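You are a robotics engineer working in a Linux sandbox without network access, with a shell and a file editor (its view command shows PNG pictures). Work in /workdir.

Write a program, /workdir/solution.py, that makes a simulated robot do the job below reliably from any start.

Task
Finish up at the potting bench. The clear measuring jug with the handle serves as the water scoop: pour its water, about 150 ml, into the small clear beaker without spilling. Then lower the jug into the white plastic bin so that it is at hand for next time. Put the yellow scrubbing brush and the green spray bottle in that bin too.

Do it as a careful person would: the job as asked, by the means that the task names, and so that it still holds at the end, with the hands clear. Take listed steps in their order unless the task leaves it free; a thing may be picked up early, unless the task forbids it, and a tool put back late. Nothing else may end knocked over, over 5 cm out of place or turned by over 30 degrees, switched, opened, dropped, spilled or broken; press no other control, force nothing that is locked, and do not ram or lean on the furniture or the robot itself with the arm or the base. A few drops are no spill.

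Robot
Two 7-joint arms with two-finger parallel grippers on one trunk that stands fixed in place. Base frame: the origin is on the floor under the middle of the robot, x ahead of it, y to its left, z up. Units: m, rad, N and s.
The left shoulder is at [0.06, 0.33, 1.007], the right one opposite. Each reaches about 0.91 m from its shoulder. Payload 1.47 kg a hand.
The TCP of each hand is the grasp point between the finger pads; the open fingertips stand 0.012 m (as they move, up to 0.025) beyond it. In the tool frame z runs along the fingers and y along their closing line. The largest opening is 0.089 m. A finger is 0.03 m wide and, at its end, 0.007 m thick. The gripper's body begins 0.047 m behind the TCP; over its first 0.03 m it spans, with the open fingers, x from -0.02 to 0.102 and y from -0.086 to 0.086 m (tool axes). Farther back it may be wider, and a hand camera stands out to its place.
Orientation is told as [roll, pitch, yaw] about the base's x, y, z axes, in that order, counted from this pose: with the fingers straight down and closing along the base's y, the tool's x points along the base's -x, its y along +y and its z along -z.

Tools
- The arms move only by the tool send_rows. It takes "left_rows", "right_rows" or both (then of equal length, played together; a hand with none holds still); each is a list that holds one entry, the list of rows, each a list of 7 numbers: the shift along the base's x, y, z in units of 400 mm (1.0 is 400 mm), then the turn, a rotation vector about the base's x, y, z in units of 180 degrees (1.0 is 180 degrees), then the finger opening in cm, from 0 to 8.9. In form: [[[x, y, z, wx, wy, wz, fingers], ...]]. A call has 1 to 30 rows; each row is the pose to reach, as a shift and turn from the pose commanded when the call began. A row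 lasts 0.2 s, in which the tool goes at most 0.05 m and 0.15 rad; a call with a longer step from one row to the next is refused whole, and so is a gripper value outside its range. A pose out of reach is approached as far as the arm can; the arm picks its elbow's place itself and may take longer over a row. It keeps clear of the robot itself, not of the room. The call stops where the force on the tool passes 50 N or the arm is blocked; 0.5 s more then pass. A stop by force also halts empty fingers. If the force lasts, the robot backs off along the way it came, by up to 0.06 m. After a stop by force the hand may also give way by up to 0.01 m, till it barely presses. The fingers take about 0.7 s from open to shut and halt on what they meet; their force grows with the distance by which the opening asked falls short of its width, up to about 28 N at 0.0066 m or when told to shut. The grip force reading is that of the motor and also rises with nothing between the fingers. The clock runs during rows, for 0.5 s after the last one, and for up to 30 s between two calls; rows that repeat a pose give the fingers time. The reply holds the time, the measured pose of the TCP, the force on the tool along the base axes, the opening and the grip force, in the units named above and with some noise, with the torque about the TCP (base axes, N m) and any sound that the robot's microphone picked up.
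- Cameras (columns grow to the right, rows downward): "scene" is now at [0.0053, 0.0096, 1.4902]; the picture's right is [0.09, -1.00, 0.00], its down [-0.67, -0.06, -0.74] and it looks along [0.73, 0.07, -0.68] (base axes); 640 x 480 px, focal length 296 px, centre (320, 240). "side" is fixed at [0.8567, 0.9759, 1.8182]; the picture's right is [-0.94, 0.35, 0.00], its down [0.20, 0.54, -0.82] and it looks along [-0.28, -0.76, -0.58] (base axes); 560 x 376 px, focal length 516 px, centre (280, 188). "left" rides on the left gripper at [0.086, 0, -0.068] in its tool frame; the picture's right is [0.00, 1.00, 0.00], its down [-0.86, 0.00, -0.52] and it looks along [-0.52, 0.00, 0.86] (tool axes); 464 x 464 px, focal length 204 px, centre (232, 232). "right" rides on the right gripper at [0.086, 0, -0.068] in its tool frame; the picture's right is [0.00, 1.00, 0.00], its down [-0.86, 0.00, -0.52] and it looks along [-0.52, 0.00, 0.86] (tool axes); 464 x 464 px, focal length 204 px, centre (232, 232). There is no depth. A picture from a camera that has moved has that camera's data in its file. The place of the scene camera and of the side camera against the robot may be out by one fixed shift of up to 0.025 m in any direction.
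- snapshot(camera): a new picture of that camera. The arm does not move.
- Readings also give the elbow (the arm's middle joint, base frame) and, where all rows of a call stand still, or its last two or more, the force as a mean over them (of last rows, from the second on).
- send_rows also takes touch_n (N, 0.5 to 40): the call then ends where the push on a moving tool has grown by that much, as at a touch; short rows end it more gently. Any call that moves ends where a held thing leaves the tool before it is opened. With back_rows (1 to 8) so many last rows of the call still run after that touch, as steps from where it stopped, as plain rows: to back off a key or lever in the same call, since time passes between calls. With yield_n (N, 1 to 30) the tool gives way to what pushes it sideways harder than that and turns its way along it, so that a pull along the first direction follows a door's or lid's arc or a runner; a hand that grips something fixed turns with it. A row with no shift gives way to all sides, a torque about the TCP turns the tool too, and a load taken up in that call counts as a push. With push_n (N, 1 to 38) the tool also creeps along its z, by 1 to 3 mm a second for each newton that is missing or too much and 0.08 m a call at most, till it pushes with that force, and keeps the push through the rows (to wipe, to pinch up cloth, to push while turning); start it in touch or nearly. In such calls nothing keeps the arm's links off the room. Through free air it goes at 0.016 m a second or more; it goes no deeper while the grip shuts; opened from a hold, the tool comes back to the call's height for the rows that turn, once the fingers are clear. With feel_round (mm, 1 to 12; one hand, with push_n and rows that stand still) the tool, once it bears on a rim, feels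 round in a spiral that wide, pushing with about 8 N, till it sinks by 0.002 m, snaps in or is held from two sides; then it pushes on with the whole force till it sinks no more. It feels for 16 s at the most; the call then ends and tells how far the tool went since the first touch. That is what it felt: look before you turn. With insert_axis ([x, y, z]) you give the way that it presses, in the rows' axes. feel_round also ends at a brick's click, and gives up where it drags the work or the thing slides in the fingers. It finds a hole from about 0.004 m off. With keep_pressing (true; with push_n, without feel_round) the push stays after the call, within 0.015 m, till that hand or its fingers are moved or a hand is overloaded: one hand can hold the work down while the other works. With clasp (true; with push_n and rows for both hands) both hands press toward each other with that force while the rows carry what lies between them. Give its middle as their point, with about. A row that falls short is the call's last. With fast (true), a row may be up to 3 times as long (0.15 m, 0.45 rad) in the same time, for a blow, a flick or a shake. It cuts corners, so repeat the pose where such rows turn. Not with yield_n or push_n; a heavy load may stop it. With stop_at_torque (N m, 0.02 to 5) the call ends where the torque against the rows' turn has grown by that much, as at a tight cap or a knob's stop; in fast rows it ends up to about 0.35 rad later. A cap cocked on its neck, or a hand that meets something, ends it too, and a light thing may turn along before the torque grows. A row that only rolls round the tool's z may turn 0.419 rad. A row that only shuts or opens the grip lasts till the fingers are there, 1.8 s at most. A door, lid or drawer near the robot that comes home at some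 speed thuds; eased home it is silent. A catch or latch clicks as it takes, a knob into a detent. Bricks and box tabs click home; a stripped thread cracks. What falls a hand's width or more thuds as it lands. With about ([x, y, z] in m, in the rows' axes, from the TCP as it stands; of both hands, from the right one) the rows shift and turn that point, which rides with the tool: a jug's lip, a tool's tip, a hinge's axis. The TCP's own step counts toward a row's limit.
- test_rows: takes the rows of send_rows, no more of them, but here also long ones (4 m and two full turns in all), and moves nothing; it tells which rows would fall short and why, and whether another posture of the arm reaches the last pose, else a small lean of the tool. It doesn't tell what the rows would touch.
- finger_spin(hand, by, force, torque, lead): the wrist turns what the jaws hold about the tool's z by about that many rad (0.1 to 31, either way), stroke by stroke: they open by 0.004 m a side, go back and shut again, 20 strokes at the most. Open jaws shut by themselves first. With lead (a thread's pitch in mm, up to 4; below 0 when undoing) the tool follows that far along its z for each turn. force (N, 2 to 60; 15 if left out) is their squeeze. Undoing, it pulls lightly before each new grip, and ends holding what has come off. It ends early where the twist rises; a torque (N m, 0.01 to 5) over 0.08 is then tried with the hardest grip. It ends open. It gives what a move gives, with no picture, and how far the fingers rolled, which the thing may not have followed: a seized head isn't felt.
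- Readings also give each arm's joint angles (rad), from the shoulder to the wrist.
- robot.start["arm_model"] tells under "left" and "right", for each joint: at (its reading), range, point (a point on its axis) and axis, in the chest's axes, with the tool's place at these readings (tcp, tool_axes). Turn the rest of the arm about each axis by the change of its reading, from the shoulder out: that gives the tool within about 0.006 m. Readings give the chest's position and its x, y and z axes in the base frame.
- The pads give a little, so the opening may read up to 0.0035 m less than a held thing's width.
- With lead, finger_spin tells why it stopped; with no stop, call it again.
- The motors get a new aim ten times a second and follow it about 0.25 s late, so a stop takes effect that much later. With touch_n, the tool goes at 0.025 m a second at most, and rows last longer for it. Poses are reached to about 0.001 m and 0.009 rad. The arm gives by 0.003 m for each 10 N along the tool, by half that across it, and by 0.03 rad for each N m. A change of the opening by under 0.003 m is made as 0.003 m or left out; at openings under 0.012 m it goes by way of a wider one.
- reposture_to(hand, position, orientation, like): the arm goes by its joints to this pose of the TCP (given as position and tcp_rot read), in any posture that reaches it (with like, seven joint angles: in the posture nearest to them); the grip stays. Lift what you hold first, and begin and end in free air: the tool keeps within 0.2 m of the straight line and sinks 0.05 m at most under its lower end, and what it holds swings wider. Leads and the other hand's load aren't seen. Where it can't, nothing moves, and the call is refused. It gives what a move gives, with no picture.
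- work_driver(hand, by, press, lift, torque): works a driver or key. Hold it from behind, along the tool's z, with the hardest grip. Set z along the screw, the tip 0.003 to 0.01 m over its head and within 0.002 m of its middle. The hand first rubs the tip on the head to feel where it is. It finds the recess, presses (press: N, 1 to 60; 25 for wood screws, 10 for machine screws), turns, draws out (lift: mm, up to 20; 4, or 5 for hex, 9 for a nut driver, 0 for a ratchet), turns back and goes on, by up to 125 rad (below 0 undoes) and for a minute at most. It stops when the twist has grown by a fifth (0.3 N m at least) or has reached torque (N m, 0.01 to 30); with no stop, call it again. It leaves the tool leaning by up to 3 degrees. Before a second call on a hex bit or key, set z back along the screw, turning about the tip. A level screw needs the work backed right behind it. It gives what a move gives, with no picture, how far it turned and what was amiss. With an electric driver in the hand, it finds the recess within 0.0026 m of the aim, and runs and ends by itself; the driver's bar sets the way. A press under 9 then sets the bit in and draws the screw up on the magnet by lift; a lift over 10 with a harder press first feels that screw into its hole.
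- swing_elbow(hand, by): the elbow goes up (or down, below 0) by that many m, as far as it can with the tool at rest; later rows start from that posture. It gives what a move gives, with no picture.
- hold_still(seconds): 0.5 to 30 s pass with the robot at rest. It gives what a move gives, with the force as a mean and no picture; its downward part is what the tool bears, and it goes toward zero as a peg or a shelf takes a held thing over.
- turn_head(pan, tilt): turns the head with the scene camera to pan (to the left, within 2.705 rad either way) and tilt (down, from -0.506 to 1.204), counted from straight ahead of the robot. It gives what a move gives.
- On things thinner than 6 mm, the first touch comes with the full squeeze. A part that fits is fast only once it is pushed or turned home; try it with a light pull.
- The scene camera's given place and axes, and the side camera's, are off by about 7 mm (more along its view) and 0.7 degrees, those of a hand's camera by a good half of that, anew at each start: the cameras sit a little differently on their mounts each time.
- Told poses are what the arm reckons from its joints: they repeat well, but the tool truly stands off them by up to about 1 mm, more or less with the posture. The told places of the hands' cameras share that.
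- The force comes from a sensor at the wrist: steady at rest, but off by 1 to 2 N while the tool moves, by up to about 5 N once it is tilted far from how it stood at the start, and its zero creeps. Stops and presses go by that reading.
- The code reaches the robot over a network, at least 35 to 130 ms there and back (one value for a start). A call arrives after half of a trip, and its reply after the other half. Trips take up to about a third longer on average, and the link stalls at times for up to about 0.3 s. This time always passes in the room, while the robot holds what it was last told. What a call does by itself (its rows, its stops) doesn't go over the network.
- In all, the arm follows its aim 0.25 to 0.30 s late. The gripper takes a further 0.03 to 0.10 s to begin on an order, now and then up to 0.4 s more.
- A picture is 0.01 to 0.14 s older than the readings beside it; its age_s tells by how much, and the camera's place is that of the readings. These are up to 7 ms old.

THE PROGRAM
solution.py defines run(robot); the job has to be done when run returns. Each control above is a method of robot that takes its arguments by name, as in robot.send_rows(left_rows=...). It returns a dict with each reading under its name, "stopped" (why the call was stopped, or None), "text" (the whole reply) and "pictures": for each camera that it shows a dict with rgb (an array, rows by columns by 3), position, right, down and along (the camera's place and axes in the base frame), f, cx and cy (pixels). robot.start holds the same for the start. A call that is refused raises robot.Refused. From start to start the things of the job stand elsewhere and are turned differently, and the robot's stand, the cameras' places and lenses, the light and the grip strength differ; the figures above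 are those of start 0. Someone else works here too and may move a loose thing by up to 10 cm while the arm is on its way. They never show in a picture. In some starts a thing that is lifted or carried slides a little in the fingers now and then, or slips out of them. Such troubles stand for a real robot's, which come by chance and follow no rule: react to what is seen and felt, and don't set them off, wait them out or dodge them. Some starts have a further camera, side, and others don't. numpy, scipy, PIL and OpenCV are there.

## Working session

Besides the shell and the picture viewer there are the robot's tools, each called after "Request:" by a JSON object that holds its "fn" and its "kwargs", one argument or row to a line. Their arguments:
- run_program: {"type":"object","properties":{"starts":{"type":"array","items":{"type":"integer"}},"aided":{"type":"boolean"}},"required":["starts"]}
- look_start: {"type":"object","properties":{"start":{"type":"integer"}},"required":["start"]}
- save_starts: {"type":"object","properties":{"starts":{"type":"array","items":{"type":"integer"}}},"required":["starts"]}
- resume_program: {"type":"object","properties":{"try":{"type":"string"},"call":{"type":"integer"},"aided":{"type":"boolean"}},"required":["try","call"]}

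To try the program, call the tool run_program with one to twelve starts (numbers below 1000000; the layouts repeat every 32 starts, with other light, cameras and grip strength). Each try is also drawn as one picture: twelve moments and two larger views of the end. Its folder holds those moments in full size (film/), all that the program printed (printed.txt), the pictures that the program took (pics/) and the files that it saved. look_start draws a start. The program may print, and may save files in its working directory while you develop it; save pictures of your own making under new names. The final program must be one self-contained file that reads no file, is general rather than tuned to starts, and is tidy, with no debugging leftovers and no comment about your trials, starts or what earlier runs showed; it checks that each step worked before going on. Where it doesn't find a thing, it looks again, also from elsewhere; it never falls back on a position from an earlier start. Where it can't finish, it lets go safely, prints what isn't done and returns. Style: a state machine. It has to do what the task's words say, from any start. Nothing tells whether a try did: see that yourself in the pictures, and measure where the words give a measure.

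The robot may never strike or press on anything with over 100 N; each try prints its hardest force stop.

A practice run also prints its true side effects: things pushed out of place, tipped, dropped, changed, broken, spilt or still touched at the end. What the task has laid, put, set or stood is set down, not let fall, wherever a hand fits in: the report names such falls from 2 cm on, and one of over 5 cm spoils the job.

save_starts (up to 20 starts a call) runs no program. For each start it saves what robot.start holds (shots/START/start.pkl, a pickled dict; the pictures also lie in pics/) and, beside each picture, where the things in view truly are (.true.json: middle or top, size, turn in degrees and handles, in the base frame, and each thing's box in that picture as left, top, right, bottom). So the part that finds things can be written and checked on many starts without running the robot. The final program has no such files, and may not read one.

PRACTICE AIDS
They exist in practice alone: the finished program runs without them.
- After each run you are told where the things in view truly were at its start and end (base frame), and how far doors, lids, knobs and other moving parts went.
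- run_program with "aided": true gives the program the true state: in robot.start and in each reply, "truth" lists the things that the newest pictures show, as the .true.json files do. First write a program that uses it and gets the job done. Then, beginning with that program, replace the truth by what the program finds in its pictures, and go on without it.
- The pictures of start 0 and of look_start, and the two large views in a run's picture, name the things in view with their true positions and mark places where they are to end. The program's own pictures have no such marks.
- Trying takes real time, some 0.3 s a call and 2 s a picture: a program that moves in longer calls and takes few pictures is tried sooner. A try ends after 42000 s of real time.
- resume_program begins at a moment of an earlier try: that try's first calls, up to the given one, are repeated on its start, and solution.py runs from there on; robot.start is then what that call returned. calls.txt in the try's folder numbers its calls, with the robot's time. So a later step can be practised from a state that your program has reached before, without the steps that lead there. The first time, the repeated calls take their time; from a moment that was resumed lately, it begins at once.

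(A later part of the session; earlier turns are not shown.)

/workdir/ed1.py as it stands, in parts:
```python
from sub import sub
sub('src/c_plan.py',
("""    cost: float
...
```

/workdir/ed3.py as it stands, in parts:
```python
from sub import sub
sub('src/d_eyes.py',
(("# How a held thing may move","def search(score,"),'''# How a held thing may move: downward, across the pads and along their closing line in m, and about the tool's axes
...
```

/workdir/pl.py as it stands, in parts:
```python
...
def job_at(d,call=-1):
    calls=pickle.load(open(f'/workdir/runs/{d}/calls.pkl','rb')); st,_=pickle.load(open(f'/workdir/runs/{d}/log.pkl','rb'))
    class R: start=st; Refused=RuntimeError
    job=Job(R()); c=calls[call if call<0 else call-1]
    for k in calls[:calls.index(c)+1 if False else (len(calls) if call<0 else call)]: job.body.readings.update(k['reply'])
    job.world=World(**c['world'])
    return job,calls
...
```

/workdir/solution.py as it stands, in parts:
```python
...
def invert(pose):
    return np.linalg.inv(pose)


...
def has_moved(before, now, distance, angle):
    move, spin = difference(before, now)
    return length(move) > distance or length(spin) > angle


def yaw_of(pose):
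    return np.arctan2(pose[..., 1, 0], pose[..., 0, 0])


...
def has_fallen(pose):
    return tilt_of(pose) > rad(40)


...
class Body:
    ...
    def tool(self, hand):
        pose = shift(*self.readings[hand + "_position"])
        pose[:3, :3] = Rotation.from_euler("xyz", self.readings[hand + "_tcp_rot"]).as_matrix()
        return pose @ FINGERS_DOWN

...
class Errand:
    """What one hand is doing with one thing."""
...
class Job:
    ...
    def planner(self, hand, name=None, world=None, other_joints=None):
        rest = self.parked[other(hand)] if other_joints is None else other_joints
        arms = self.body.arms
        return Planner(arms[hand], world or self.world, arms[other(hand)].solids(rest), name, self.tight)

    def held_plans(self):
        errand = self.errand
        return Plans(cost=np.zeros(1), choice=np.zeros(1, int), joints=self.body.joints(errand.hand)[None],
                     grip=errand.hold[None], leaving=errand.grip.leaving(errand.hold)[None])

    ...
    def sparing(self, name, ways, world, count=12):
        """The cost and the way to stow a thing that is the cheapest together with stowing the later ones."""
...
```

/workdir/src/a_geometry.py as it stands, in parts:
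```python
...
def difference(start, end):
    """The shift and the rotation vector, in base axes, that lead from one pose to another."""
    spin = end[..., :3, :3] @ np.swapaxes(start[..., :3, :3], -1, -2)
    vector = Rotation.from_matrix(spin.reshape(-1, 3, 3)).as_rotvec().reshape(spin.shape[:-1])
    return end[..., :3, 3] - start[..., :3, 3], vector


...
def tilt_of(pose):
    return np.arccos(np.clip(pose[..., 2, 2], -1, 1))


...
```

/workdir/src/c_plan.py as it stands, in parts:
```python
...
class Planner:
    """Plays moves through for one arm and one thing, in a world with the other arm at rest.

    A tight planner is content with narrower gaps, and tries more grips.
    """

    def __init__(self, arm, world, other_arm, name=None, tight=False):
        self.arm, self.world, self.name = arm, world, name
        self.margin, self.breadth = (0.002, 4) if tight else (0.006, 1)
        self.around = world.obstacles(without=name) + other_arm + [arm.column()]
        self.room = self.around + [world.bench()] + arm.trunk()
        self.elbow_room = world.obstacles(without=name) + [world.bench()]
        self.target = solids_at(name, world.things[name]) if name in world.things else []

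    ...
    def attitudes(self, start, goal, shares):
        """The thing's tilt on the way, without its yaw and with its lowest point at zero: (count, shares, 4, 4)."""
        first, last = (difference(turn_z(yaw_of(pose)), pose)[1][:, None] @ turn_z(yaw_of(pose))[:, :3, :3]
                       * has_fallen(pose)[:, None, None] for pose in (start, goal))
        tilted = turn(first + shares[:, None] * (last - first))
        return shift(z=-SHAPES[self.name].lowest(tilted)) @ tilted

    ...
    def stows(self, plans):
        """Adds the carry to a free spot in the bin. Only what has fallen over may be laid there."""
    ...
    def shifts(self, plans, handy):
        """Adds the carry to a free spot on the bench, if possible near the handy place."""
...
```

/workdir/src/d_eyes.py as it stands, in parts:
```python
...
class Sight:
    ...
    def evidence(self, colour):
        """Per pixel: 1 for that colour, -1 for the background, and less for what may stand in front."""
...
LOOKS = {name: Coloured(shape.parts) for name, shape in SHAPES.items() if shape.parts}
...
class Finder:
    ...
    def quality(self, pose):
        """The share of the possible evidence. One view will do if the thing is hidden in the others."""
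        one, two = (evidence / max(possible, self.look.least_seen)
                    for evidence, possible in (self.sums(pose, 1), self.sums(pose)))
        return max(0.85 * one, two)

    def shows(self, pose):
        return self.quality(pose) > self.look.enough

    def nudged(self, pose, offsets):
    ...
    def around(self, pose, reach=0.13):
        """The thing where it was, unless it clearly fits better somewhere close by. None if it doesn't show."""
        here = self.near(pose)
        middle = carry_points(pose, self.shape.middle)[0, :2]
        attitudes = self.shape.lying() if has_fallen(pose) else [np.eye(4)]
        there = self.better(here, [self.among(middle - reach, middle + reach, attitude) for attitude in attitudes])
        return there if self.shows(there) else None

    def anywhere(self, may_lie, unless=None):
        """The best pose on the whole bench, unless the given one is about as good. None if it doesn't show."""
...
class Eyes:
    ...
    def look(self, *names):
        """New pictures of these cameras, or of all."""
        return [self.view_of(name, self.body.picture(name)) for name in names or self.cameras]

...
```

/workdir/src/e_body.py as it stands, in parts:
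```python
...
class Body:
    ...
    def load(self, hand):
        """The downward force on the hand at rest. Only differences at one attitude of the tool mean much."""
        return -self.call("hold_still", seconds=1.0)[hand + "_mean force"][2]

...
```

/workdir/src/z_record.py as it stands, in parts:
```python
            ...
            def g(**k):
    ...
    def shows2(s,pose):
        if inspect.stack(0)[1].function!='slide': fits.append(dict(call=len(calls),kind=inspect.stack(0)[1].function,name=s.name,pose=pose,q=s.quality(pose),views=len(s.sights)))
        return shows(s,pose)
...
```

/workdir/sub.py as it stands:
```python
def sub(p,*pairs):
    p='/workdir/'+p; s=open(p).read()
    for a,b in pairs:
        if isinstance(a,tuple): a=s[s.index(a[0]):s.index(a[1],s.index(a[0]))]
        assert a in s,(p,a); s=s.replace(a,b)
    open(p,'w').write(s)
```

```bash
cd /workdir && cat src/a_geometry.py src/b_arm.py
```

```text
"""Potting bench: pour the jug's water into the beaker, then put jug, brush and spray bottle in the bin.

The things are found by fitting their known shapes to the camera pictures. Every move is first played
through on a model of the arm, to keep it within reach and clear of the room. A state machine (Job)
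runs the steps, checks each one, and goes back to looking whenever a check fails.
"""
import itertools
from contextlib import suppress
from dataclasses import dataclass, field, replace

import cv2
import numpy as np
from scipy import ndimage
from scipy.spatial.transform import Rotation

BENCH = 0.90          # height of the bench top
BENCH_DEPTH = 0.60
BIN_FLOOR = 0.004     # thickness of the bin's floor
HANDS = ("left", "right")
rad = np.radians


# ---------------------------------------------------------------- poses (4 x 4, in batches)

def shift(x=0.0, y=0.0, z=0.0):
    xyz = np.stack(np.broadcast_arrays(x, y, z), -1)
    out = np.tile(np.eye(4), xyz.shape[:-1] + (1, 1))
    out[..., :3, 3] = xyz
    return out


def turn(vector):
    vector = np.asarray(vector, float)
    out = np.tile(np.eye(4), vector.shape[:-1] + (1, 1))
    out[..., :3, :3] = Rotation.from_rotvec(vector.reshape(-1, 3)).as_matrix().reshape(vector.shape + (3,))
    return out


def turn_x(angle):
    return turn(np.multiply.outer(angle, (1, 0, 0)))


def turn_y(angle):
    return turn(np.multiply.outer(angle, (0, 1, 0)))


def turn_z(angle):
    return turn(np.multiply.outer(angle, (0, 0, 1)))


def place(x, y, z, yaw=0.0):
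    return shift(x, y, z) @ turn_z(yaw)


def invert(pose):
    return np.linalg.inv(pose)


def carry_points(pose, points):
    return points @ np.swapaxes(pose[..., :3, :3], -1, -2) + pose[..., None, :3, 3]


def difference(start, end):
    """The shift and the rotation vector, in base axes, that lead from one pose to another."""
    spin = end[..., :3, :3] @ np.swapaxes(start[..., :3, :3], -1, -2)
    vector = Rotation.from_matrix(spin.reshape(-1, 3, 3)).as_rotvec().reshape(spin.shape[:-1])
    return end[..., :3, 3] - start[..., :3, 3], vector


def advance(start, move, spin):
    out = turn(spin) @ start
    out[..., :3, 3] = start[..., :3, 3] + move
    return out


def has_moved(before, now, distance, angle):
    move, spin = difference(before, now)
    return length(move) > distance or length(spin) > angle


def yaw_of(pose):
    return np.arctan2(pose[..., 1, 0], pose[..., 0, 0])


def tilt_of(pose):
    return np.arccos(np.clip(pose[..., 2, 2], -1, 1))


def has_fallen(pose):
    return tilt_of(pose) > rad(40)


def wrap(angle):
    return (angle + np.pi) % (2 * np.pi) - np.pi


def length(vector):
    return np.linalg.norm(vector, axis=-1)


def combinations(*values):
    return np.array(list(itertools.product(*values)), float).T


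FINGERS_DOWN = turn_y(np.pi)


# ---------------------------------------------------------------- the things' shapes

def ring(z, a, b=None, count=16, x=0.0):
    angle = np.linspace(0, 2 * np.pi, count, endpoint=False)
    return np.c_[x + a * np.cos(angle), (b or a) * np.sin(angle), np.full(count, z)]


def prism(outline, half_width):
    """An outline in the xz plane, drawn out along y."""
    return np.array([(x, side * half_width, z) for x, z in outline for side in (-1, 1)])


def rod(start, end, radius):
    ball = np.vstack([ring(radius * np.sin(a), radius * np.cos(a), count=8) for a in rad([-65, -25, 0, 25, 65])])
    return np.vstack([ball + start, ball + end])


def line(corners, step):
    """Evenly spaced points along a chain of corners."""
    corners = np.asarray(corners, float)
    run = np.r_[0, np.cumsum(length(np.diff(corners, axis=0)))]
    at = np.linspace(0, run[-1], int(run[-1] / step) + 2)
    return np.stack([np.interp(at, run, column) for column in corners.T], -1)


def thin_out(points, count):
    chosen = [int(np.argmax(length(points - points.mean(0))))]
    distance = length(points - points[chosen[0]])
    while len(chosen) < count:
        chosen.append(int(np.argmax(distance)))
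        distance = np.minimum(distance, length(points - points[chosen[-1]]))
    return points[chosen]


def hull_points(parts, count):
    """Points spread over a body that is made of convex parts."""
    between = [(part[:, None] * share + part[None] * (1 - share)).reshape(-1, 3)
               for part in parts for share in (0.25, 0.5)]
    return thin_out(np.vstack(between), count)


@dataclass
class Shape:
    """A kind of thing. Its frame stands in the middle of its foot, z up."""
    label: str
    height: float
    solids: list                                  # for clearance: (middle, half sizes, corner radius)
    points: np.ndarray = None                     # for clearance when it is carried
    parts: list = field(default_factory=list)     # what it looks like: (colour, corners of a convex part)
    falls: list = field(default_factory=list)     # the attitudes in which it may lie after a fall

    @property
    def middle(self):
        return np.array([[0, 0, self.height / 2]])

    def lowest(self, poses):
        return (poses[..., 2, :3] @ self.points.T).min(-1) + poses[..., 2, 3]

    def lying(self):
        """Its poses after a fall, with its middle over the origin."""
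        poses = [attitude @ shift(z=-self.height / 2) for attitude in self.falls]
        return [shift(z=-self.lowest(pose)) @ pose for pose in poses]


JUG_HEIGHT, JUG_RIM, JUG_FOOT = 0.145, 0.0593, 0.0495
JUG_LIP = np.array([-0.0715, 0.0, 0.143])
BEAKER_HEIGHT, BEAKER_RIM = 0.095, 0.0345
BIN_HALF, BIN_HEIGHT = np.array([0.15, 0.18]), 0.10


def jug_rim():
    """The rim, from the lip round to the lip. The handle is at +x."""
    angle = rad(np.linspace(138, 0, 24))
    spout = [JUG_LIP, (-0.0703, 0.005, 0.143), (-0.0660, 0.0125, 0.1435), (-0.056, 0.0255, 0.1445)]
    half = np.vstack([spout, np.c_[JUG_RIM * np.cos(angle), JUG_RIM * np.sin(angle), np.full(24, JUG_HEIGHT)]])
    return np.vstack([half, half[-2::-1] * (1, -1, 1)])


JUG_HANDLE = np.array([(0.059, 0, 0.131), (0.082, 0, 0.131), (0.092, 0, 0.126), (0.096, 0, 0.115), (0.093, 0, 0.026)])


def jug_shape():
    wall = [ring(z, JUG_FOOT + (JUG_RIM - JUG_FOOT) * z / JUG_HEIGHT) for z in (0, 0.035, 0.07, 0.105)]
    points = np.vstack(wall + [line(jug_rim(), 0.02), line(JUG_HANDLE + (0.005, 0, 0), 0.02)])
    solids = [((0, 0, 0.0725), (0.06, 0.06, 0.0725), 0.06), ((0.015, 0, 0.08), (0.087, 0.012, 0.065), 0.005)]
    falls = [turn_x(side * rad(86)) @ turn_z(-side * rad(26)) for side in (-1, 1)]
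    return Shape("jug", JUG_HEIGHT, solids, points, [], falls)


def brush_shape():
    half = [(-0.0815, 0.012), (-0.074, 0.023), (0.038, 0.0315), (0.058, 0.024), (0.0815, 0.004)]
    block = np.array([(x, side * y, z) for x, y in half for side in (-1, 1) for z in (0.022, 0.036)])
    bar = [(-0.066, 0, 0.040), (-0.062, 0, 0.060), (-0.048, 0, 0.072), (0.030, 0, 0.072), (0.046, 0, 0.060),
           (0.054, 0, 0.040)]
    parts = [block] + [rod(a, b, 0.012) for a, b in zip(bar, bar[1:])]
    points = hull_points([np.vstack([block, block * (0.97, 0.95, 0)])] + parts[1:], 70)
    solids = [((0, 0, 0.018), (0.082, 0.032, 0.018), 0.015), ((-0.008, 0, 0.06), (0.072, 0.012, 0.024), 0.01)]
    return Shape("brush", 0.084, solids, points, [("yellow", part) for part in parts], turn_x(rad([-110, 110])))


def bottle_shape():
    """The nozzle and the trigger are at -x."""
    body = np.vstack([ring(0, 0.038, 0.023), ring(0.008, 0.041, 0.026), ring(0.06, 0.041, 0.026)])
    shoulder = np.vstack([ring(0.07, 0.041, 0.026), ring(0.085, 0.037, 0.024), ring(0.13, 0.0135)])
    neck = np.vstack([ring(0.13, 0.0135), ring(0.152, 0.0135)])
    collar = np.vstack([ring(0.152, 0.0165), ring(0.172, 0.0165), ring(0.186, 0.013)])
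    trigger = prism([(-0.034, 0.194), (-0.042, 0.194), (-0.047, 0.168), (-0.045, 0.149), (-0.04, 0.149)], 0.0045)
    nozzle = prism([(-0.057, 0.204), (-0.057, 0.221), (-0.044, 0.221), (-0.044, 0.204)], 0.0085)
    head = prism([(-0.043, 0.224), (0.022, 0.222), (0.033, 0.214), (0.036, 0.187), (-0.015, 0.19),
                  (-0.043, 0.198)], 0.012)
    tail = prism([(0.033, 0.214), (0.041, 0.179), (0.036, 0.177), (0.02, 0.187)], 0.012)
    parts = [("printed", body), ("green", shoulder), ("green", neck), ("orange", collar), ("orange", trigger),
             ("orange", nozzle), ("white", head), ("white", tail)]
    solids = [((0, 0, 0.05), (0.042, 0.027, 0.05), 0.022), ((0, 0, 0.125), (0.028, 0.02, 0.025), 0.018),
              ((-0.0075, 0, 0.187), (0.05, 0.016, 0.038), 0.005)]
    points = hull_points([part for _, part in parts], 70)
    return Shape("spray bottle", 0.225, solids, points, parts, turn_x(rad([-95, 95])))


def bin_shape():
    (a, b), h = BIN_HALF, BIN_HEIGHT / 2
    walls = [((side * (a - 0.003), 0, h), (0.003, b, h), 0.0) for side in (-1, 1)]
    walls += [((0, side * (b - 0.003), h), (a, 0.003, h), 0.0) for side in (-1, 1)]
    edges = [line([(a, b, z), (-a, b, z), (-a, -b, z), (a, -b, z), (a, b, z)], 0.04) for z in (0, BIN_HEIGHT)]
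    return Shape("bin", BIN_HEIGHT, walls, np.vstack(edges), [("white", np.vstack(edges))])


def beaker_shape():
    points = np.vstack([ring(0, BEAKER_RIM), ring(BEAKER_HEIGHT, BEAKER_RIM)])
    solids = [((0, 0, BEAKER_HEIGHT / 2), (0.037, 0.037, BEAKER_HEIGHT / 2), 0.037)]
    return Shape("beaker", BEAKER_HEIGHT, solids, points)


SHAPES = {"bin": bin_shape(), "brush": brush_shape(), "bottle": bottle_shape(), "jug": jug_shape(),
          "beaker": beaker_shape()}


def solids_at(name, pose):
    return [(pose @ shift(*middle), np.array(half), radius) for middle, half, radius in SHAPES[name].solids]


def box_solid(low, high):
    low, high = np.array(low, float), np.array(high, float)
    return shift(*(low + high) / 2), (high - low) / 2, 0.0


def post_solid(middle, radius, half_height):
    return shift(*middle), np.array([radius, radius, half_height]), radius


def clearance(points, radii, solids, horizon=0.06):
    """The least gap between each set of balls (sets, balls, 3) and the solids, up to the horizon."""
    least = np.full(len(points), horizon, np.float32)
    points = points.astype(np.float32)
    middle = (points.max(1) + points.min(1)) / 2
    spread = length(points.max(1) - middle) + np.max(radii)

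    def distance(at, pose, half, radius):
        local = np.abs((at - pose[:3, 3].astype(np.float32)) @ pose[:3, :3].astype(np.float32))
        x, y = local[..., 0] - np.float32(half[0] - radius), local[..., 1] - np.float32(half[1] - radius)
        side = np.hypot(np.maximum(x, 0), np.maximum(y, 0)) + np.minimum(np.maximum(x, y), 0) - np.float32(radius)
        top = local[..., 2] - np.float32(half[2])
        return np.hypot(np.maximum(side, 0), np.maximum(top, 0)) + np.minimum(np.maximum(side, top), 0)

    for solid in solids:
        near = distance(middle, *solid) - spread < least
        if near.any():
            least[near] = np.minimum(least[near], (distance(points[near], *solid) - radii).min(1))
    return least


@dataclass
class World:
    """What is known of the room: the bench's edges, the things' poses, and patches of low clutter."""
    front: float
    right_end: float
    things: dict
    clutter: list

    @property
    def wall(self):
        return self.front + BENCH_DEPTH

    def bench(self):
        return box_solid((self.front, self.right_end, 0.0), (self.wall, 3.0, BENCH))

    def obstacles(self, without=None):
        solids = [box_solid((self.wall, -3.0, 0.0), (self.wall + 1, 3.0, 3.0))] + self.clutter
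        for name, pose in self.things.items():
            if name != without:
                solids += solids_at(name, pose)
        return solids

    def moved(self, name, pose):
        return replace(self, things={**self.things, name: pose})

    def without(self, name):
        return replace(self, things={other: pose for other, pose in self.things.items() if other != name})

    def within_walls(self, name, poses, leeway=0.0):
        """Whether the thing, at these poses, reaches below the bin's rim, and only inside the bin."""
        local = carry_points(invert(self.things["bin"]) @ poses, SHAPES[name].points)
        low, inside = local[..., 2] < BIN_HEIGHT, (np.abs(local[..., :2]) < BIN_HALF + leeway).all(-1)
        return low.any(-1) & (inside | ~low).all(-1)

    def in_bin(self, name):
        return name in self.things and bool(self.within_walls(name, self.things[name], 0.012))


# ---------------------------------------------------------------- the arm

def finger_tip(opening):
    """How far the fingers reach beyond the TCP."""
    return 0.026 - 1.7 * opening ** 2


def hand_balls(opening):
    """Balls (x, y, z, radius in the tool frame) that cover the fingers and the gripper's body."""
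    y = opening / 2
    balls = [(x, side * (y + 0.005), z, 0.006) for side in (-1, 1) for x in (-0.01, 0.01)
             for z in finger_tip(opening) - np.array([0.004, 0.021, 0.038])]
    for side in (-1, 1):
        balls += [(0, side * (y + 0.014), -0.04, 0.016), (0, side * (y + 0.026), -0.064, 0.017),
                  (0, side * 0.035, -0.09, 0.033)]
    return np.array(balls)


HALF_OPEN, WIDE_OPEN = 0.056, 0.089
HAND_BALLS = hand_balls(HALF_OPEN)
WRIST_BALLS = np.array([(0.086, 0, -0.07, 0.025), (0.06, 0, -0.105, 0.018), (-0.043, 0, -0.11, 0.022),
                        (0, 0, -0.125, 0.052), (0, 0, -0.165, 0.05), (0, 0, -0.205, 0.05), (0, 0, -0.25, 0.06)])
FOREARM = np.array([0.0, 0.075, 0.15, 0.225, 0.3])     # balls on the forearm, counted from the wrist
LINK_RADII = np.r_[WRIST_BALLS[:, 3], 0.065, 0.062, 0.058, 0.055, 0.06, 0.085]
ELBOW_REACH = 0.14                                     # of its housing, which stands out to the side


class Arm:
    """The kinematics of one arm. Joint angles come in batches (count, 7)."""

    def __init__(self, start, hand):
        model, chest = start["arm_model"][hand], np.array(start["chest position"])
        self.hand = hand
        self.outward = 1.0 if hand == "left" else -1.0
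        self.zero = np.array(model["at"])
        self.points = np.array(model["point"]) + chest
        self.axes = np.array(model["axis"]) / length(np.array(model["axis"]))[:, None]
        self.tool = shift(*(np.array(model["tcp"]) + chest))
        self.tool[:3, :3] = Rotation.from_matrix(np.array(model["tool_axes"]).T).as_matrix()
        self.cross = [np.cross(np.eye(3), axis) for axis in self.axes]
        self.shoulder = self.points[0]
        self.forearm_sign = np.sign((self.points[3] - self.points[4]) @ self.axes[4])
        # The limits keep the elbow from locking straight and the hand from folding onto the arm.
        self.low, self.high = np.array(model["range"]).T
        self.low[[3, 5]] = 0.55, -1.3
        self.high[[3, 5]] = 2.95, 2.75

    def forward(self, joints):
        """The tool's pose, and each joint's point and axis."""
        spin, move = np.tile(np.eye(3), (len(joints), 1, 1)), np.zeros((len(joints), 3))
        points, axes = np.empty((2, len(joints), 7, 3))
        angles = (joints - self.zero)[:, :, None, None]
        for i, cross in enumerate(self.cross):
            points[:, i], axes[:, i] = spin @ self.points[i] + move, spin @ self.axes[i]
            spin = spin @ (np.eye(3) + np.sin(angles[:, i]) * cross + (1 - np.cos(angles[:, i])) * (cross @ cross))
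            move = points[:, i] - spin @ self.points[i]
        tool = shift(*move.T)
        tool[:, :3, :3] = spin
        return tool @ self.tool, points, axes

    def correction(self, joints, target, damping=1e-5):
        """The least change of the joints that takes the tool to the target, as the robot's control picks it."""
        tool, points, axes = self.forward(joints)
        move, spin = difference(tool, target)
        error = np.c_[move, 0.3 * spin]
        rates = np.concatenate([np.cross(axes, tool[:, None, :3, 3] - points), 0.3 * axes], 2)
        normal = np.swapaxes(rates, 1, 2) @ rates + damping * np.eye(6)
        return (rates @ np.linalg.solve(normal, error[..., None]))[..., 0], length(error)

    def postures(self, targets, elbows=(-0.7, 0.0, 0.7), wrists=(-1.3, 0.0, 1.3)):
        """Postures that reach the targets: the index of the target, and the joints."""
        index, elbow, wrist = combinations(range(len(targets)), elbows, wrists)
        index = index.astype(int)
        targets = targets[index]
        reach = targets[:, :3, 3] - 0.25 * targets[:, :3, 2] - self.shoulder
        joints = np.tile([0.0, -0.1, 0.0, 1.6, 0.0, 1.1, 0.0], (len(index), 1))
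        joints[:, 0] = self.axes[0, 2] * (np.arctan2(reach[:, 1], reach[:, 0]) + elbow)
        joints[:, 2] = -self.axes[0, 2] * elbow
        joints[:, 4] = wrist
        for _ in range(30):
            change, error = self.correction(joints, targets, 1e-3)
            joints += change * np.minimum(1, 0.5 / (np.abs(change).max(1, keepdims=True) + 1e-9))
            joints[:, 6] = wrap(joints[:, 6])
            joints[:, :6] = np.clip(joints[:, :6], self.low[:6] + 0.1, self.high[:6] - 0.1)
        good = (error < 0.001) & (self.joint_room(joints) > 0.09)
        _, first = np.unique(np.c_[index, np.round(joints / 0.5)][good], axis=0, return_index=True)
        return index[good][first], joints[good][first]

    def joint_room(self, joints):
        return np.minimum(joints - self.low, self.high - joints).min(-1)

    def balls(self, joints):
        """The tool's pose, and the middles of the balls of the links."""
        tool, points, axes = self.forward(joints)
        forearm = points[:, 4, None] + self.forearm_sign * FOREARM[:, None] * axes[:, 4, None]
        links = np.concatenate([carry_points(tool, WRIST_BALLS[:, :3]), forearm, points[:, 3, None]], 1)
        return tool, links

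    def solids(self, joints):
        """This arm as an obstacle to the other one."""
        (tool,), (links,) = self.balls(joints[None])
        hand, upper_arm = (tool @ shift(z=-0.02))[:3, 3], (links[-1] + self.shoulder) / 2
        balls = [*zip(links, LINK_RADII), (hand, 0.08), (upper_arm, 0.09)]
        return [post_solid(middle, radius, radius) for middle, radius in balls] + [self.column()]

    def column(self):
        return post_solid(self.shoulder - (0, 0, 0.1), 0.075, 0.18)

    def trunk(self):
        return [post_solid((0, 0, 1.1), 0.05, 0.5), box_solid((-0.2, -0.5, 0.0), (0.2, 0.5, 0.75))]

    def pose_at(self, x, y, z, heading, lean):
        """A pose of the tool with the camera on top. Positive y and heading lie to the arm's own side."""
        return place(x, self.outward * y, z, self.outward * heading) @ turn_y(-lean) @ turn_x(np.pi)

    def posture_at(self, *where):
        return self.postures(self.pose_at(*where)[None], (0.0,), (0.0,))[1][0]
```

```bash
cd /workdir && cat pl.py rv.py story2.py endw.py src/z_record.py sub.py && ls runs | tail -30
```

```text
"""pl.py helpers: a Job at a recorded moment, for planning offline."""
from rv import *
def job_at(d,call=-1):
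    calls=pickle.load(open(f'/workdir/runs/{d}/calls.pkl','rb')); st,_=pickle.load(open(f'/workdir/runs/{d}/log.pkl','rb'))
    class R: start=st; Refused=RuntimeError
    job=Job(R()); c=calls[call if call<0 else call-1]
    for k in calls[:calls.index(c)+1 if False else (len(calls) if call<0 else call)]: job.body.readings.update(k['reply'])
    job.world=World(**c['world'])
    return job,calls
def show(w):
    for n,P in w.things.items(): print(' ',n,P[:3,3],'yaw',round(np.degrees(yaw_of(P))),'tilt',round(np.degrees(tilt_of(P))),'axis',P[:3,2])
    print('  front',w.front,'end',w.right_end,[(s[0][:3,3],s[1]) for s in w.clutter])
def why(job,hand,name,only=None):
    p=job.planner(hand,name); g=job.grips[only or name]; pose=job.world.things[name]
    tools=np.array([x.tool for x in g]); idx,j=p.arm.postures(pose@tools)
    print(hand,'stretch',np.round(p.stretch(pose@tools),1).tolist())
    for i,q in zip(idx,j):
        tool,links=p.arm.balls(q[None])
        parts={'bench':[job.world.bench()],'wall':job.world.obstacles()[:1],'clutter':job.world.clutter,**{n:solids_at(n,P) for n,P in job.world.things.items()}}
        out=[]
        for n,s in parts.items():
            a=p.hand_gap(tool,s)[0] if n!=name else 1; b=[clearance(links[:,k:k+1],LINK_RADII[k],s)[0] for k in range(links.shape[1])]; c=clearance(links[:,-1:],ELBOW_REACH,s)[0] if n!=name else 1
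            if a<0.006: out.append(f'{n}:hand{1000*a:.0f}')
            if min(b)<0.006: out.append(f'{n}:link{np.argmin(b)}:{1000*min(b):.0f}')
            if c<0.006: out.append(f'{n}:elbow{1000*c:.0f}')
        print('  grip',i,np.round(q,1),out)
"""Helpers to replay the perception of a recorded run (solution.py namespace from src)."""
import pickle, json, glob, time, sys
exec(''.join(open(f'/workdir/src/{f}.py').read() for f in ('a_geometry','b_arm','c_plan','e_body','d_eyes','f_job')))
np.set_printoptions(precision=3,suppress=True,linewidth=200)
from ld import load_log
from PIL import Image
from mont import mont
NAMES={'measuring jug':('jug',-0.015),'lab beaker':('beaker',0.002),'linen basket':('bin',0),'bench brush':('brush',0),'plant mister':('bottle',0.0075)}
TN={v[0]:k for k,v in NAMES.items()}
CEN={'jug':(0.015,0,0.0725),'brush':(0,0,0.042),'bottle':(-0.0075,0,0.1125),'bin':(0,0,.05),'beaker':(-0.002,0,.0475)}; HAN={'jug':(0.0955,0,0.08),'brush':(-0.0098,0,0.075)}
def true_things(lst):
    out={}
    for t in lst:
        if t['name'] in NAMES:
            n,dx=NAMES[t['name']]; out[n]=place(t['centre'][0],t['centre'][1],t.get('foot_top_z',[BENCH])[0],rad(t['yaw']))@shift(dx,0,0)
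    return out
def tool_of(r,hand):
    pose = shift(*r[hand + "_position"]); pose[:3, :3] = Rotation.from_euler("xyz", r[hand + "_tcp_rot"]).as_matrix()
    return pose @ FINGERS_DOWN
def view_of(e,C):
    c=e['camera']; return View(e['pic'],C[c],None if c=='scene' else (tool_of(e['readings'],c),e['readings'][c+'_width']))
def errs(n,P,t):
    o=[np.round((carry_points(P,np.array([CEN[n]]))[0]-t['centre'])*1000).astype(int)]
    if n in HAN: o.append(np.round((carry_points(P,np.array([HAN[n]]))[0]-t['handles'][0])*1000).astype(int))
    return np.hstack(o+[round(np.degrees(tilt_of(P)))-t.get('tilt',0)])
def short(n,P,truth):
    t=[t for t in truth or [] if t['name']==TN[n]]
    if P is None: return 'None'
    if not t: return '?'
    a=errs(n,P,t[0]); return f'{np.abs(a[:-1]).max()}/{a[-1]}'
def overlay(v,rgb,items,scale=1,col=(0,255,255)):
    im=cv2.resize(rgb,None,fx=scale,fy=scale,interpolation=cv2.INTER_CUBIC).copy()
    for name,P in items:
      if SHAPES[name].parts:
        for _,part in SHAPES[name].parts:
            px=(v.project(carry_points(P,part))+0.5)*scale-0.5
            cv2.polylines(im,[cv2.convexHull(np.round(np.clip(px,-3000,3000)*8).astype(np.int32))],True,col,1,cv2.LINE_AA,3)
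      else:
        for c in LOOKS[name].curves:
            px=(v.project(carry_points(P,c.points))+0.5)*scale-0.5
            for p in px: cv2.circle(im,tuple(int(x) for x in np.round(np.clip(p,-3000,3000))),1,col,-1)
    return im
def crop(v,im,point,scale,size=400):
    c=((v.project(np.array([point]))[0]+0.5)*scale).astype(int)
    return Image.fromarray(im).crop((c[0]-size//2,c[1]-size//2,c[0]+size//2,c[1]+size//2))
class Run:
    def __init__(s,d):
        s.st,s.log=load_log('/workdir/runs/'+d); s.d=d
        s.at={e['call']:i for i,e in enumerate(s.log)}
        cams=[e['cams'] for e in s.log if e.get('cams')]
        if cams: s.C={c:Camera(**k) for c,k in cams[-1].items()}
        else:
            s.C={c:Camera() for c in ('left','right','scene')}
            eyes=Eyes.__new__(Eyes); eyes.first_views=[View(s.st['pictures'][h],s.C[h],(tool_of(s.st,h),s.st[h+'_width'])) for h in HANDS]
            eyes.get_bearings([view_of(e,s.C) for e in s.log[:3]])
    def views(s,*calls): return [view_of(s.log[s.at[c]],s.C) for c in calls]
    def e(s,call): return s.log[s.at[call]]
    def world(s,call): return World(**s.e(call)['world'])
    def truth(s,*calls): return [t for c in calls for t in s.e(c)['truth'] or []]
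    def groups(s):
        out=[]
        for e in s.log:
            if out and e['call']==out[-1][-1]+1 and e['camera'] not in [s.e(c)['camera'] for c in out[-1]] and s.e(out[-1][-1])['camera']!='scene' and s.e(out[-1][0])['camera']=='left': out[-1].append(e['call'])
            else: out.append([e['call']])
        return out
    def state(s,call): return [t for t in s.e(call)['tags'] if t not in('call','picture','look','g','<listcomp>','<module>','run')]
from scipy.optimize import least_squares
SIZE={'jug':(0.173,0.12,0.145),'brush':(0.163,0.063,0.084),'bottle':(0.099,0.053,0.225)}
def true_pose(n,t,guess):
    corners=np.array(CEN[n])+combinations(*[(-a/2,a/2) for a in t['size']]).T
    def pose(x): return advance(guess,x[:3],x[3:])
    def res(x):
        P=pose(x); r=[*(carry_points(P,np.array([CEN[n]]))[0]-t['centre'])/0.0004,(np.degrees(tilt_of(P))-t.get('tilt',0))/0.4]
        if n in HAN and t.get('handles'): r+=[*(carry_points(P,np.array([HAN[n]]))[0]-t['handles'][0])/0.0004]
        if np.degrees(tilt_of(P))<50: r.append(np.degrees(wrap(yaw_of(P)-rad(t['yaw'])))/0.6)
        if 'foot_top_z' in t:
            z=carry_points(P,corners)[:,2]; r+=[(z.min()-t['foot_top_z'][0])/0.0005,(z.max()-t['foot_top_z'][1])/0.0005]
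        return np.r_[r,x[3:]/0.3]
    s=least_squares(res,np.zeros(6),x_scale=[.001]*3+[.01]*3); return pose(s.x),np.abs(s.fun).max()
"""story2.py RUN: the states of an unaided run, with the believed poses."""
from rv import *
ST=('survey','approach','take','bring_to_beaker','pour','tip_back','draw_in','bring','set_down','check_place','recover','put_back','stand_up')
d=sys.argv[1]; calls=pickle.load(open(f'runs/{d}/calls.pkl','rb')); last=None; seen={}
for i,c in enumerate(calls,1):
    st=[t for t in c['tags'] if t in ST]; s=st[-1] if st else None; e=c['errand']; ch=[]
    for n,P in (c['world'] or {'things':{}})['things'].items():
        if (n not in seen or has_moved(seen[n],P,0.004,0.05)) and not (e and e['name']==n and e['hold'] is not None and s not in('set_down',)):
            ch.append(f"{n} {np.round(P[:3,3],3).tolist()} y{np.degrees(yaw_of(P)):.0f} t{np.degrees(tilt_of(P)):.0f}"); seen[n]=P
    stop=c['reply'].get('stopped')
    if s!=last or ch or (stop and s!='set_down'): print(i,s,e and e['name']+' '+e['hand'][0],*ch,(stop or '')[:60] if s!='set_down' else '')
    last=s
import sys, glob, json, re, numpy as np
from PIL import Image
from mont import mont
runs=sorted(glob.glob(f'runs/{sys.argv[1]}_start*'))
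B=json.loads(sys.argv[2])
ims=[];labs=[]
for r,b in zip(runs,B):
    for cam in ('scene','left'):
        f=sorted(glob.glob(r+f'/pics/*_{cam}.json'))[-1]; j=json.load(open(f))
        im=Image.open(f[:-4]+'png').convert('RGB')
        d=np.array([b[0],b[1],0.935])-j['position']; z=d@j['along']
        u=j['cx']+j['f']*(d@j['right'])/z; v=j['cy']+j['f']*(d@j['down'])/z
        h=j['f']*0.13/z
        ims.append(im.crop((int(u-h),int(v-h),int(u+h),int(v+h))).resize((260,260),Image.LANCZOS)); labs.append(r[-9:]+' '+cam)
mont(ims,6,'v/a.png',labs)


_run = run
def run(robot):
    import pickle, inspect, time
    log=[]; calls=[]; fits=[]
    def state():
        e=job.errand
        return dict(errand=e and dict(name=e.name,hand=e.hand,hold=e.hold,grip=e.grip.tool,seen=e.seen,goal=e.goal,pour=e.pour and dict(vars(e.pour))),world=job.world and dict(vars(job.world)))
    class Spy:
        start=robot.start; Refused=robot.Refused
        def __getattr__(s,n):
            f=getattr(robot,n)
            def g(**k):
                tags=[fr.function for fr in inspect.stack(0)[1:10]]; t0=time.time()
                try: r=f(**k)
                except robot.Refused as why:
                    print('refused',len(calls),n,str(why)[:90]); raise
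                calls.append(dict(name=n,args=k,tags=tags,reply={a:b for a,b in r.items() if a not in('pictures',)},wall=(t0,time.time()),**state()))
                if n=='snapshot':
                    pics={c:{**p,'rgb':cv2.imencode('.png',p['rgb'])[1]} for c,p in r['pictures'].items()}
                    log.append(dict(call=len(calls),tags=tags,camera=k['camera'],pictures=pics,truth=r.get('truth'),readings={a:b for a,b in job.body.readings.items() if a not in('pictures','truth','text','arm_model')},
                        cams=job.world and {c:dict(vars(v)) for c,v in job.eyes.cameras.items()},**state()))
                return r
            return g
    shows,slide=Finder.shows,Finder.slide
    def shows2(s,pose):
        if inspect.stack(0)[1].function!='slide': fits.append(dict(call=len(calls),kind=inspect.stack(0)[1].function,name=s.name,pose=pose,q=s.quality(pose),views=len(s.sights)))
        return shows(s,pose)
    def slide2(s,tool,seen,catches):
        D=slide(s,tool,seen,catches)
        fits.append(dict(call=len(calls),kind='hold',name=s.name,pose=tool@D@invert(job.errand.hold),slide=D,q=s.quality(tool@D@invert(seen)),views=len(s.sights))); return D
    Finder.shows,Finder.slide=shows2,slide2
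    job=Job(Spy())
    try: job.run()
    finally:
        pickle.dump((robot.start,log),open('log.pkl','wb')); pickle.dump(calls,open('calls.pkl','wb')); pickle.dump(fits,open('fits.pkl','wb'))
def sub(p,*pairs):
    p='/workdir/'+p; s=open(p).read()
    for a,b in pairs:
        if isinstance(a,tuple): a=s[s.index(a[0]):s.index(a[1],s.index(a[0]))]
        assert a in s,(p,a); s=s.replace(a,b)
    open(p,'w').write(s)
025_start3201
025_start3209
025_start3210
026_start3209
027_start3209
028_start3209
029_start3209
030_start3212
030_start3213
030_start3214
030_start3215
030_start3217
030_start3218
030_start3219
030_start3220
030_start3221
030_start3222
030_start3223
031_start3224
031_start3225
031_start3226
031_start3227
031_start3228
031_start3229
031_start3230
031_start3231
031_start3232
031_start3233
031_start3242
031_start3248
```

```bash
cd /workdir && export OMP_NUM_THREADS=1 && cat runs/031_start3231/printed.txt | head -60; timeout 300 python3 story2.py 031_start3231 | head -120
```

```text
Trouble in bring: the right hand was stopped: stopped in row 6 (right hand): the force on the tool changed by as much as was asked; the commanded pose now lies on the row's line, as far along as the tool got.
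Trouble in bring: the right hand was stopped: stopped in row 8 (right hand): the force on the tool changed by as much as was asked; the commanded pose now lies on the row's line, as far along as the tool got.
Trouble in bring: the right hand was stopped: stopped in row 6 (right hand): the force on the tool changed by as much as was asked; the commanded pose now lies on the row's line, as far along as the tool got.
Trouble in bring: the bin has been moved.
Trouble in draw_in: the right hand was stopped: stopped in row 5 (right hand): the held thing left the tool; the commanded pose is now the measured one.
Trouble in bring: the right hand was stopped: stopped in row 6 (right hand): the force on the tool changed by as much as was asked; the commanded pose now lies on the row's line, as far along as the tool got.
Trouble in bring: the bin has been moved.
Trouble in bring: the bin has been moved.
Trouble in bring: the bin has been moved.
Done: the water is in the beaker; the jug, the brush and the spray bottle are in the bin.
2 survey None 
9 approach jug l bin [0.698, -0.098, 0.9] y-90 t0 brush [0.413, -0.205, 0.9] y-171 t0 bottle [0.86, 0.148, 0.9] y-64 t0 jug [0.411, 0.182, 0.9] y-25 t0 beaker [0.449, -0.041, 0.9] y-131 t0 
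16 take jug l 
24 bring_to_beaker jug l 
27 pour jug l 
28 pour jug l beaker [0.449, -0.042, 0.9] y-122 t0 
32 pour jug l beaker [0.452, -0.04, 0.9] y-111 t0 
34 tip_back jug l 
37 draw_in jug l 
39 bring jug l 
46 bring jug l stopped in row 9 (left hand): the force on the tool changed 
51 bring jug l jug [0.604, -0.068, 1.046] y118 t11 
52 survey None 
66 approach brush r jug [0.602, -0.108, 0.941] y-177 t84 
73 take brush r 
81 draw_in brush r 
83 bring brush r 
87 bring brush r stopped in row 6 (right hand): the force on the tool changed
88 recover brush r 
93 bring brush r beaker [0.447, -0.04, 0.9] y-96 t0 
97 bring brush r stopped in row 8 (right hand): the force on the tool changed
98 recover brush r 
103 bring brush r beaker [0.447, -0.04, 0.9] y-102 t0 
107 bring brush r stopped in row 6 (right hand): the force on the tool changed
108 recover brush r 
113 bring brush r beaker [0.447, -0.04, 0.9] y-98 t0 
117 recover brush r bin [0.698, -0.11, 0.9] y-91 t0 jug [0.602, -0.124, 0.941] y-177 t84 
121 bring brush r bottle [0.86, 0.143, 0.9] y-66 t0 beaker [0.451, -0.042, 0.9] y-107 t0 
125 bring brush r bin [0.7, -0.118, 0.9] y-90 t0 
126 set_down brush r brush [0.466, 0.121, 0.945] y-150 t0 
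130 set_down brush r brush [0.466, 0.12, 0.9] y-150 t0 
133 check_place brush r 
134 survey None 
140 approach brush r bin [0.698, -0.094, 0.9] y-91 t0 bottle [0.859, 0.147, 0.9] y-63 t0 jug [0.599, -0.098, 0.941] y-178 t84 beaker [0.449, -0.041, 0.9] y-103 t0 
148 take brush r 
156 put_back brush r 
157 set_down brush r brush [0.468, 0.122, 0.909] y-150 t1 
161 set_down brush r brush [0.468, 0.122, 0.9] y-150 t0 
164 check_place brush r 
165 survey None 
171 approach brush r 
179 take brush r 
187 draw_in brush r stopped in row 5 (right hand): the held thing left the tool;
188 recover brush r 
192 survey None 
198 approach brush r beaker [0.449, -0.041, 0.9] y-99 t0 brush [0.535, 0.153, 0.9] y-149 t0 
206 take brush r 
214 draw_in brush r 
216 bring brush r 
220 bring brush r stopped in row 6 (right hand): the force on the tool changed
221 recover brush r 
226 bring brush r 
230 recover brush r bin [0.708, -0.108, 0.9] y-92 t0 jug [0.608, -0.11, 0.941] y-179 t84 
234 bring brush r beaker [0.447, -0.04, 0.9] y-86 t0 
238 recover brush r bin [0.717, -0.122, 0.9] y-93 t0 jug [0.617, -0.122, 0.941] y180 t84 
242 bring brush r 
246 recover brush r bin [0.718, -0.137, 0.9] y-94 t0 jug [0.618, -0.135, 0.941] y178 t84 
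250 bring brush r bottle [0.859, 0.143, 0.9] y-66 t0 beaker [0.45, -0.043, 0.9] y-91 t0 
255 set_down brush r brush [0.466, 0.119, 0.946] y-150 t0 
259 set_down brush r brush [0.466, 0.12, 0.9] y-150 t0 
262 check_place brush r 
263 survey None 
269 approach brush r bin [0.717, -0.12, 0.9] y-93 t0 jug [0.619, -0.115, 0.941] y179 t84 beaker [0.449, -0.041, 0.9] y-78 t0 brush [0.462, 0.123, 0.9] y-148 t0 
277 take brush r 
285 draw_in brush r 
287 bring brush r 
292 set_down brush r brush [0.767, -0.076, 1.042] y177 t0 
296 set_down brush r brush [0.767, -0.076, 0.904] y177 t0 
299 check_place brush r 
300 survey None 
306 approach bottle l bottle [0.86, 0.147, 0.9] y-63 t0 beaker [0.449, -0.041, 0.9] y-54 t0 
311 approach bottle l bottle [0.864, 0.15, 0.9] y-67 t0 
313 take bottle l 
321 draw_in bottle l 
323 bring bottle l 
328 set_down bottle l bottle [0.597, -0.051, 1.042] y-63 t0 
332 set_down bottle l bottle [0.597, -0.051, 0.904] y-63 t0 
335 check_place bottle l 
336 survey None bottle [0.597, -0.049, 0.904] y-66 t0 
```

```bash
cd /workdir && export OMP_NUM_THREADS=1 && cat > w1.py <<'EOF'
from pl import *
d='031_start3231'
job,calls=job_at(d,44)
fits=pickle.load(open(f'runs/{d}/fits.pkl','rb'))
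for f in fits:
    if f['name']=='jug' and f['call']<70: print(f['call'],f['kind'],round(f['q'],2),f['pose'][:3,3],round(np.degrees(tilt_of(f['pose']))), np.round(np.degrees(difference(np.eye(4),f['slide'])[1])) if 'slide' in f else '')
for i in range(36,53):
    c=calls[i-1]; print(i,c['name'],[t for t in c['tags'] if t not in('g','call','<listcomp>')][:4],np.round(c['reply'].get('left_position',[0]),3),c['reply'].get('left_width'))
EOF
timeout 300 python3 w1.py
```

```text
8 anywhere 0.56 [0.411 0.182 0.9  ] 0 
8 around 0.58 [0.411 0.182 0.9  ] 0 
13 around 0.74 [0.412 0.181 0.9  ] 0 
15 around 0.73 [0.412 0.181 0.9  ] 0 
23 hold 0.46 [0.413 0.182 0.925] 0 [0. 0. 0.]
27 hold 0.45 [0.453 0.108 0.96 ] 11 [ 0.  9. -0.]
29 hold 0.29 [0.449 0.137 0.986] 45 [0. 0. 0.]
31 hold 0.2 [0.45  0.138 1.004] 58 [0. 0. 0.]
36 hold 0.04 [0.451 0.126 0.97 ] 20 [0. 0. 0.]
38 hold 0.3 [0.54  0.185 0.957] 20 [-2.  0.  1.]
40 hold 0.36 [ 0.604 -0.068  1.046] 11 [ 1. 11.  1.]
58 around 0.17 [ 0.586 -0.081  0.9  ] 0 
58 anywhere 0.17 [ 0.586 -0.081  0.9  ] 0 
65 around 0.14 [ 0.592 -0.08   0.9  ] 0 
65 anywhere 0.43 [ 0.602 -0.108  0.941] 84 
36 snapshot ['picture', 'look', 'check_hold', 'tip_back'] [0] None
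37 send_rows ['send', 'follow', 'draw_in', 'run'] [0.487 0.137 1.08 ] 0.0048
38 snapshot ['picture', 'look', 'check_hold', 'draw_in'] [0] None
39 send_rows ['send', 'follow', 'bring', 'run'] [ 0.537 -0.082  1.173] 0.0048
40 snapshot ['picture', 'look', 'check_hold', 'look_all_round'] [0] None
41 snapshot ['picture', 'look', 'look_all_round', 'bring'] [0] None
42 snapshot ['picture', 'look', 'look_all_round', 'bring'] [0] None
43 hold_still ['load', 'lower_until_borne', 'let_go', 'bring'] [ 0.536 -0.084  1.173] 0.0048
44 send_rows ['send', 'lower_until_borne', 'let_go', 'bring'] [ 0.536 -0.083  1.113] 0.0048
45 send_rows ['send', 'lower_until_borne', 'let_go', 'bring'] [ 0.536 -0.083  1.054] 0.0048
46 send_rows ['send', 'lower_until_borne', 'let_go', 'bring'] [ 0.536 -0.084  1.042] 0.0048
47 send_rows ['send', 'lower_until_borne', 'let_go', 'bring'] [ 0.536 -0.083  1.042] 0.0048
48 hold_still ['load', 'lower_until_borne', 'let_go', 'bring'] [ 0.536 -0.083  1.042] 0.0048
49 send_rows ['send', 'set_fingers', 'open_and_leave', 'let_go'] [ 0.536 -0.083  1.04 ] 0.044
50 hold_still ['set_fingers', 'open_and_leave', 'let_go', 'bring'] [ 0.536 -0.083  1.04 ] 0.044
51 send_rows ['send', 'follow', 'draw_back', 'open_and_leave'] [ 0.521 -0.08   1.169] 0.044
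52 send_rows ['send', 'follow', 'draw_back', 'swing_to'] [ 0.505 -0.073  1.227] 0.044
```

```bash
cd /workdir && export OMP_NUM_THREADS=1 && cat > w2.py <<'EOF'
from pl import *
d='031_start3224'
fits=pickle.load(open(f'runs/{d}/fits.pkl','rb'))
calls=pickle.load(open(f'runs/{d}/calls.pkl','rb'))
for f in fits:
    if f['name']=='beaker':
        w=calls[f['call']-1]['world']; P=w['things'].get('beaker') if w else None
        print(f['call'],f['kind'],f['views'],round(f['q'],2),f['pose'][:3,3], None if P is None else np.round(1000*(f['pose']-P)[:2,3],1))
# all around-fits below the threshold in the unaided record runs
print()
for r in sorted(glob.glob('runs/0[23][0-9]_start*')):
    try: fits=pickle.load(open(r+'/fits.pkl','rb')); calls=pickle.load(open(r+'/calls.pkl','rb'))
    except Exception as e: continue
    for f in fits:
        if f['kind']=='around' and f['q']<LOOKS[f['name']].enough:
            w=calls[f['call']-1].get('world'); P=w['things'].get(f['name']) if w else None
            print(r[5:],f['call'],f['name'],f['views'],round(f['q'],2), None if P is None else np.round(1000*(f['pose']-P)[:3,3],1))
EOF
timeout 500 python3 w2.py
```

```text
8 anywhere 2 0.48 [ 0.331 -0.117  0.9  ] None
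8 around 3 0.54 [ 0.33  -0.117  0.9  ] None
27 around 1 0.25 [ 0.332 -0.118  0.9  ] [ 1.2 -1. ]
33 around 3 0.51 [ 0.331 -0.117  0.9  ] [ 0.7 -0.4]
36 around 1 0.24 [ 0.331 -0.118  0.9  ] [ 0.3 -0.2]
42 around 3 0.52 [ 0.331 -0.117  0.9  ] [0.1 0.4]
45 around 1 0.24 [ 0.331 -0.118  0.9  ] [ 0.3 -0.9]
51 around 3 0.52 [ 0.331 -0.117  0.9  ] [ 0.  -0.3]
70 around 3 0.55 [ 0.33  -0.117  0.9  ] [-1.5  0.2]
88 around 1 0.26 [ 0.331 -0.118  0.9  ] [ 1.7 -0.6]
94 around 3 0.51 [ 0.331 -0.117  0.9  ] [ 1.4 -0.1]
97 around 1 0.26 [ 0.331 -0.117  0.9  ] [0.1 0.1]
103 around 3 0.54 [ 0.331 -0.117  0.9  ] [-0.3 -0. ]
106 around 1 0.25 [ 0.332 -0.118  0.9  ] [ 0.8 -0.5]
112 around 3 0.51 [ 0.331 -0.117  0.9  ] [0.4 0. ]
135 around 3 0.54 [ 0.33  -0.117  0.9  ] [-1.1  0.1]
153 around 1 0.37 [ 0.331 -0.117  0.9  ] [1.1 0.7]
155 around 1 0.58 [ 0.331 -0.117  0.9  ] [ 0.2 -0.1]
157 around 1 0.47 [ 0.331 -0.116  0.9  ] [-0.3  0.5]
184 around 3 0.56 [ 0.33  -0.117  0.9  ] [-1.2 -1. ]
220 around 3 0.56 [ 0.33  -0.117  0.9  ] [ 0.3 -0.1]
258 around 3 0.56 [ 0.33  -0.117  0.9  ] [-0.1  0.1]

031_start3224 27 beaker 1 0.25 [ 1.2 -1.   0. ]
031_start3224 36 beaker 1 0.24 [ 0.3 -0.2  0. ]
031_start3224 45 beaker 1 0.24 [ 0.3 -0.9  0. ]
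031_start3224 88 beaker 1 0.26 [ 1.7 -0.6  0. ]
031_start3224 97 beaker 1 0.26 [0.1 0.1 0. ]
031_start3224 106 beaker 1 0.25 [ 0.8 -0.5  0. ]
031_start3231 58 jug 3 0.17 [ -17.8  -13.2 -146. ]
031_start3231 65 jug 3 0.14 [ -11.5  -12.2 -146. ]
```

```bash
cd /workdir && export OMP_NUM_THREADS=1 && cp solution.py old/solution_v10_record.py && mkdir -p old/src_v10 && cp src/*.py old/src_v10/ && cat > ed4.py <<'EOF'
from sub import sub
sub('src/c_plan.py',
("""    A tight planner is content with narrower gaps, and tries more grips.
""","""    A tight planner is content with narrower gaps, tries more grips, and rights a tilted thing only on its way.
"""),
("""        self.arm, self.world, self.name = arm, world, name
""","""        self.arm, self.world, self.name, self.tight = arm, world, name, tight
"""),
("""* has_fallen(pose)[:, None, None] for pose in (start, goal))""","""* (has_fallen(pose) | self.tight)[:, None, None] for pose in (start, goal))"""))
sub('src/d_eyes.py',
("""    def shows(self, pose):
        return self.quality(pose) > self.look.enough
""","""    def shows(self, pose, expected=False):
        \"\"\"Whether there is enough evidence. Less will do where the thing was expected.\"\"\"
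        return self.quality(pose) > self.look.enough * (0.7 if expected else 1.0)
"""),
("""        return there if self.shows(there) else None

    def anywhere""","""        return there if self.shows(there, not has_moved(pose, there, 0.004, np.inf)) else None

    def anywhere"""))
sub('src/z_record.py',("def shows2(s,pose):","def shows2(s,pose,*a):"),("return shows(s,pose)","return shows(s,pose,*a)"))
EOF
python3 ed4.py && cat > w3.py <<'EOF'
from pl import *
d='031_start3231'
job,calls=job_at(d,43)
e=calls[42]['errand']
grip=[g for g in job.grips['pour'] if np.allclose(g.tool,e['grip'])][0]
job.errand=Errand('jug','left',grip,None,hold=e['hold'],seen=e['seen'])
job.times_emptied,job.water_out=1,1.5
for tight in (False,True):
    job.tight=tight; t=time.time()
    p=job.planner('left','jug'); ways=p.stows(job.held_plans())
    print(tight,len(ways),ways.cost[:3] if len(ways) else '',time.time()-t)
    if len(ways):
        w=job.sparing('jug',ways,job.world)[1]
        for P in w.route[0]:
            T=P@invert(e['hold']); print(T[:3,3],round(np.degrees(tilt_of(T))),round(np.degrees(yaw_of(T))))
    s=p.shifts(job.held_plans(),job.body.tool('left')[:2,3]); print(' shifts',len(s))
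EOF
timeout 500 python3 w3.py
```

```text
False 0  0.05511879920959473
 shifts 0
True 21 [6.247 6.706 7.561] 0.2648303508758545
[ 0.603 -0.069  1.051] 11 118
[ 0.6   -0.067  1.048] 7 98
[ 0.595 -0.062  1.045] 4 79
[ 0.589 -0.053  1.042] 0 59
[ 0.589 -0.053  0.939] 0 59
[ 0.589 -0.053  0.904] 0 59
 shifts 200
```

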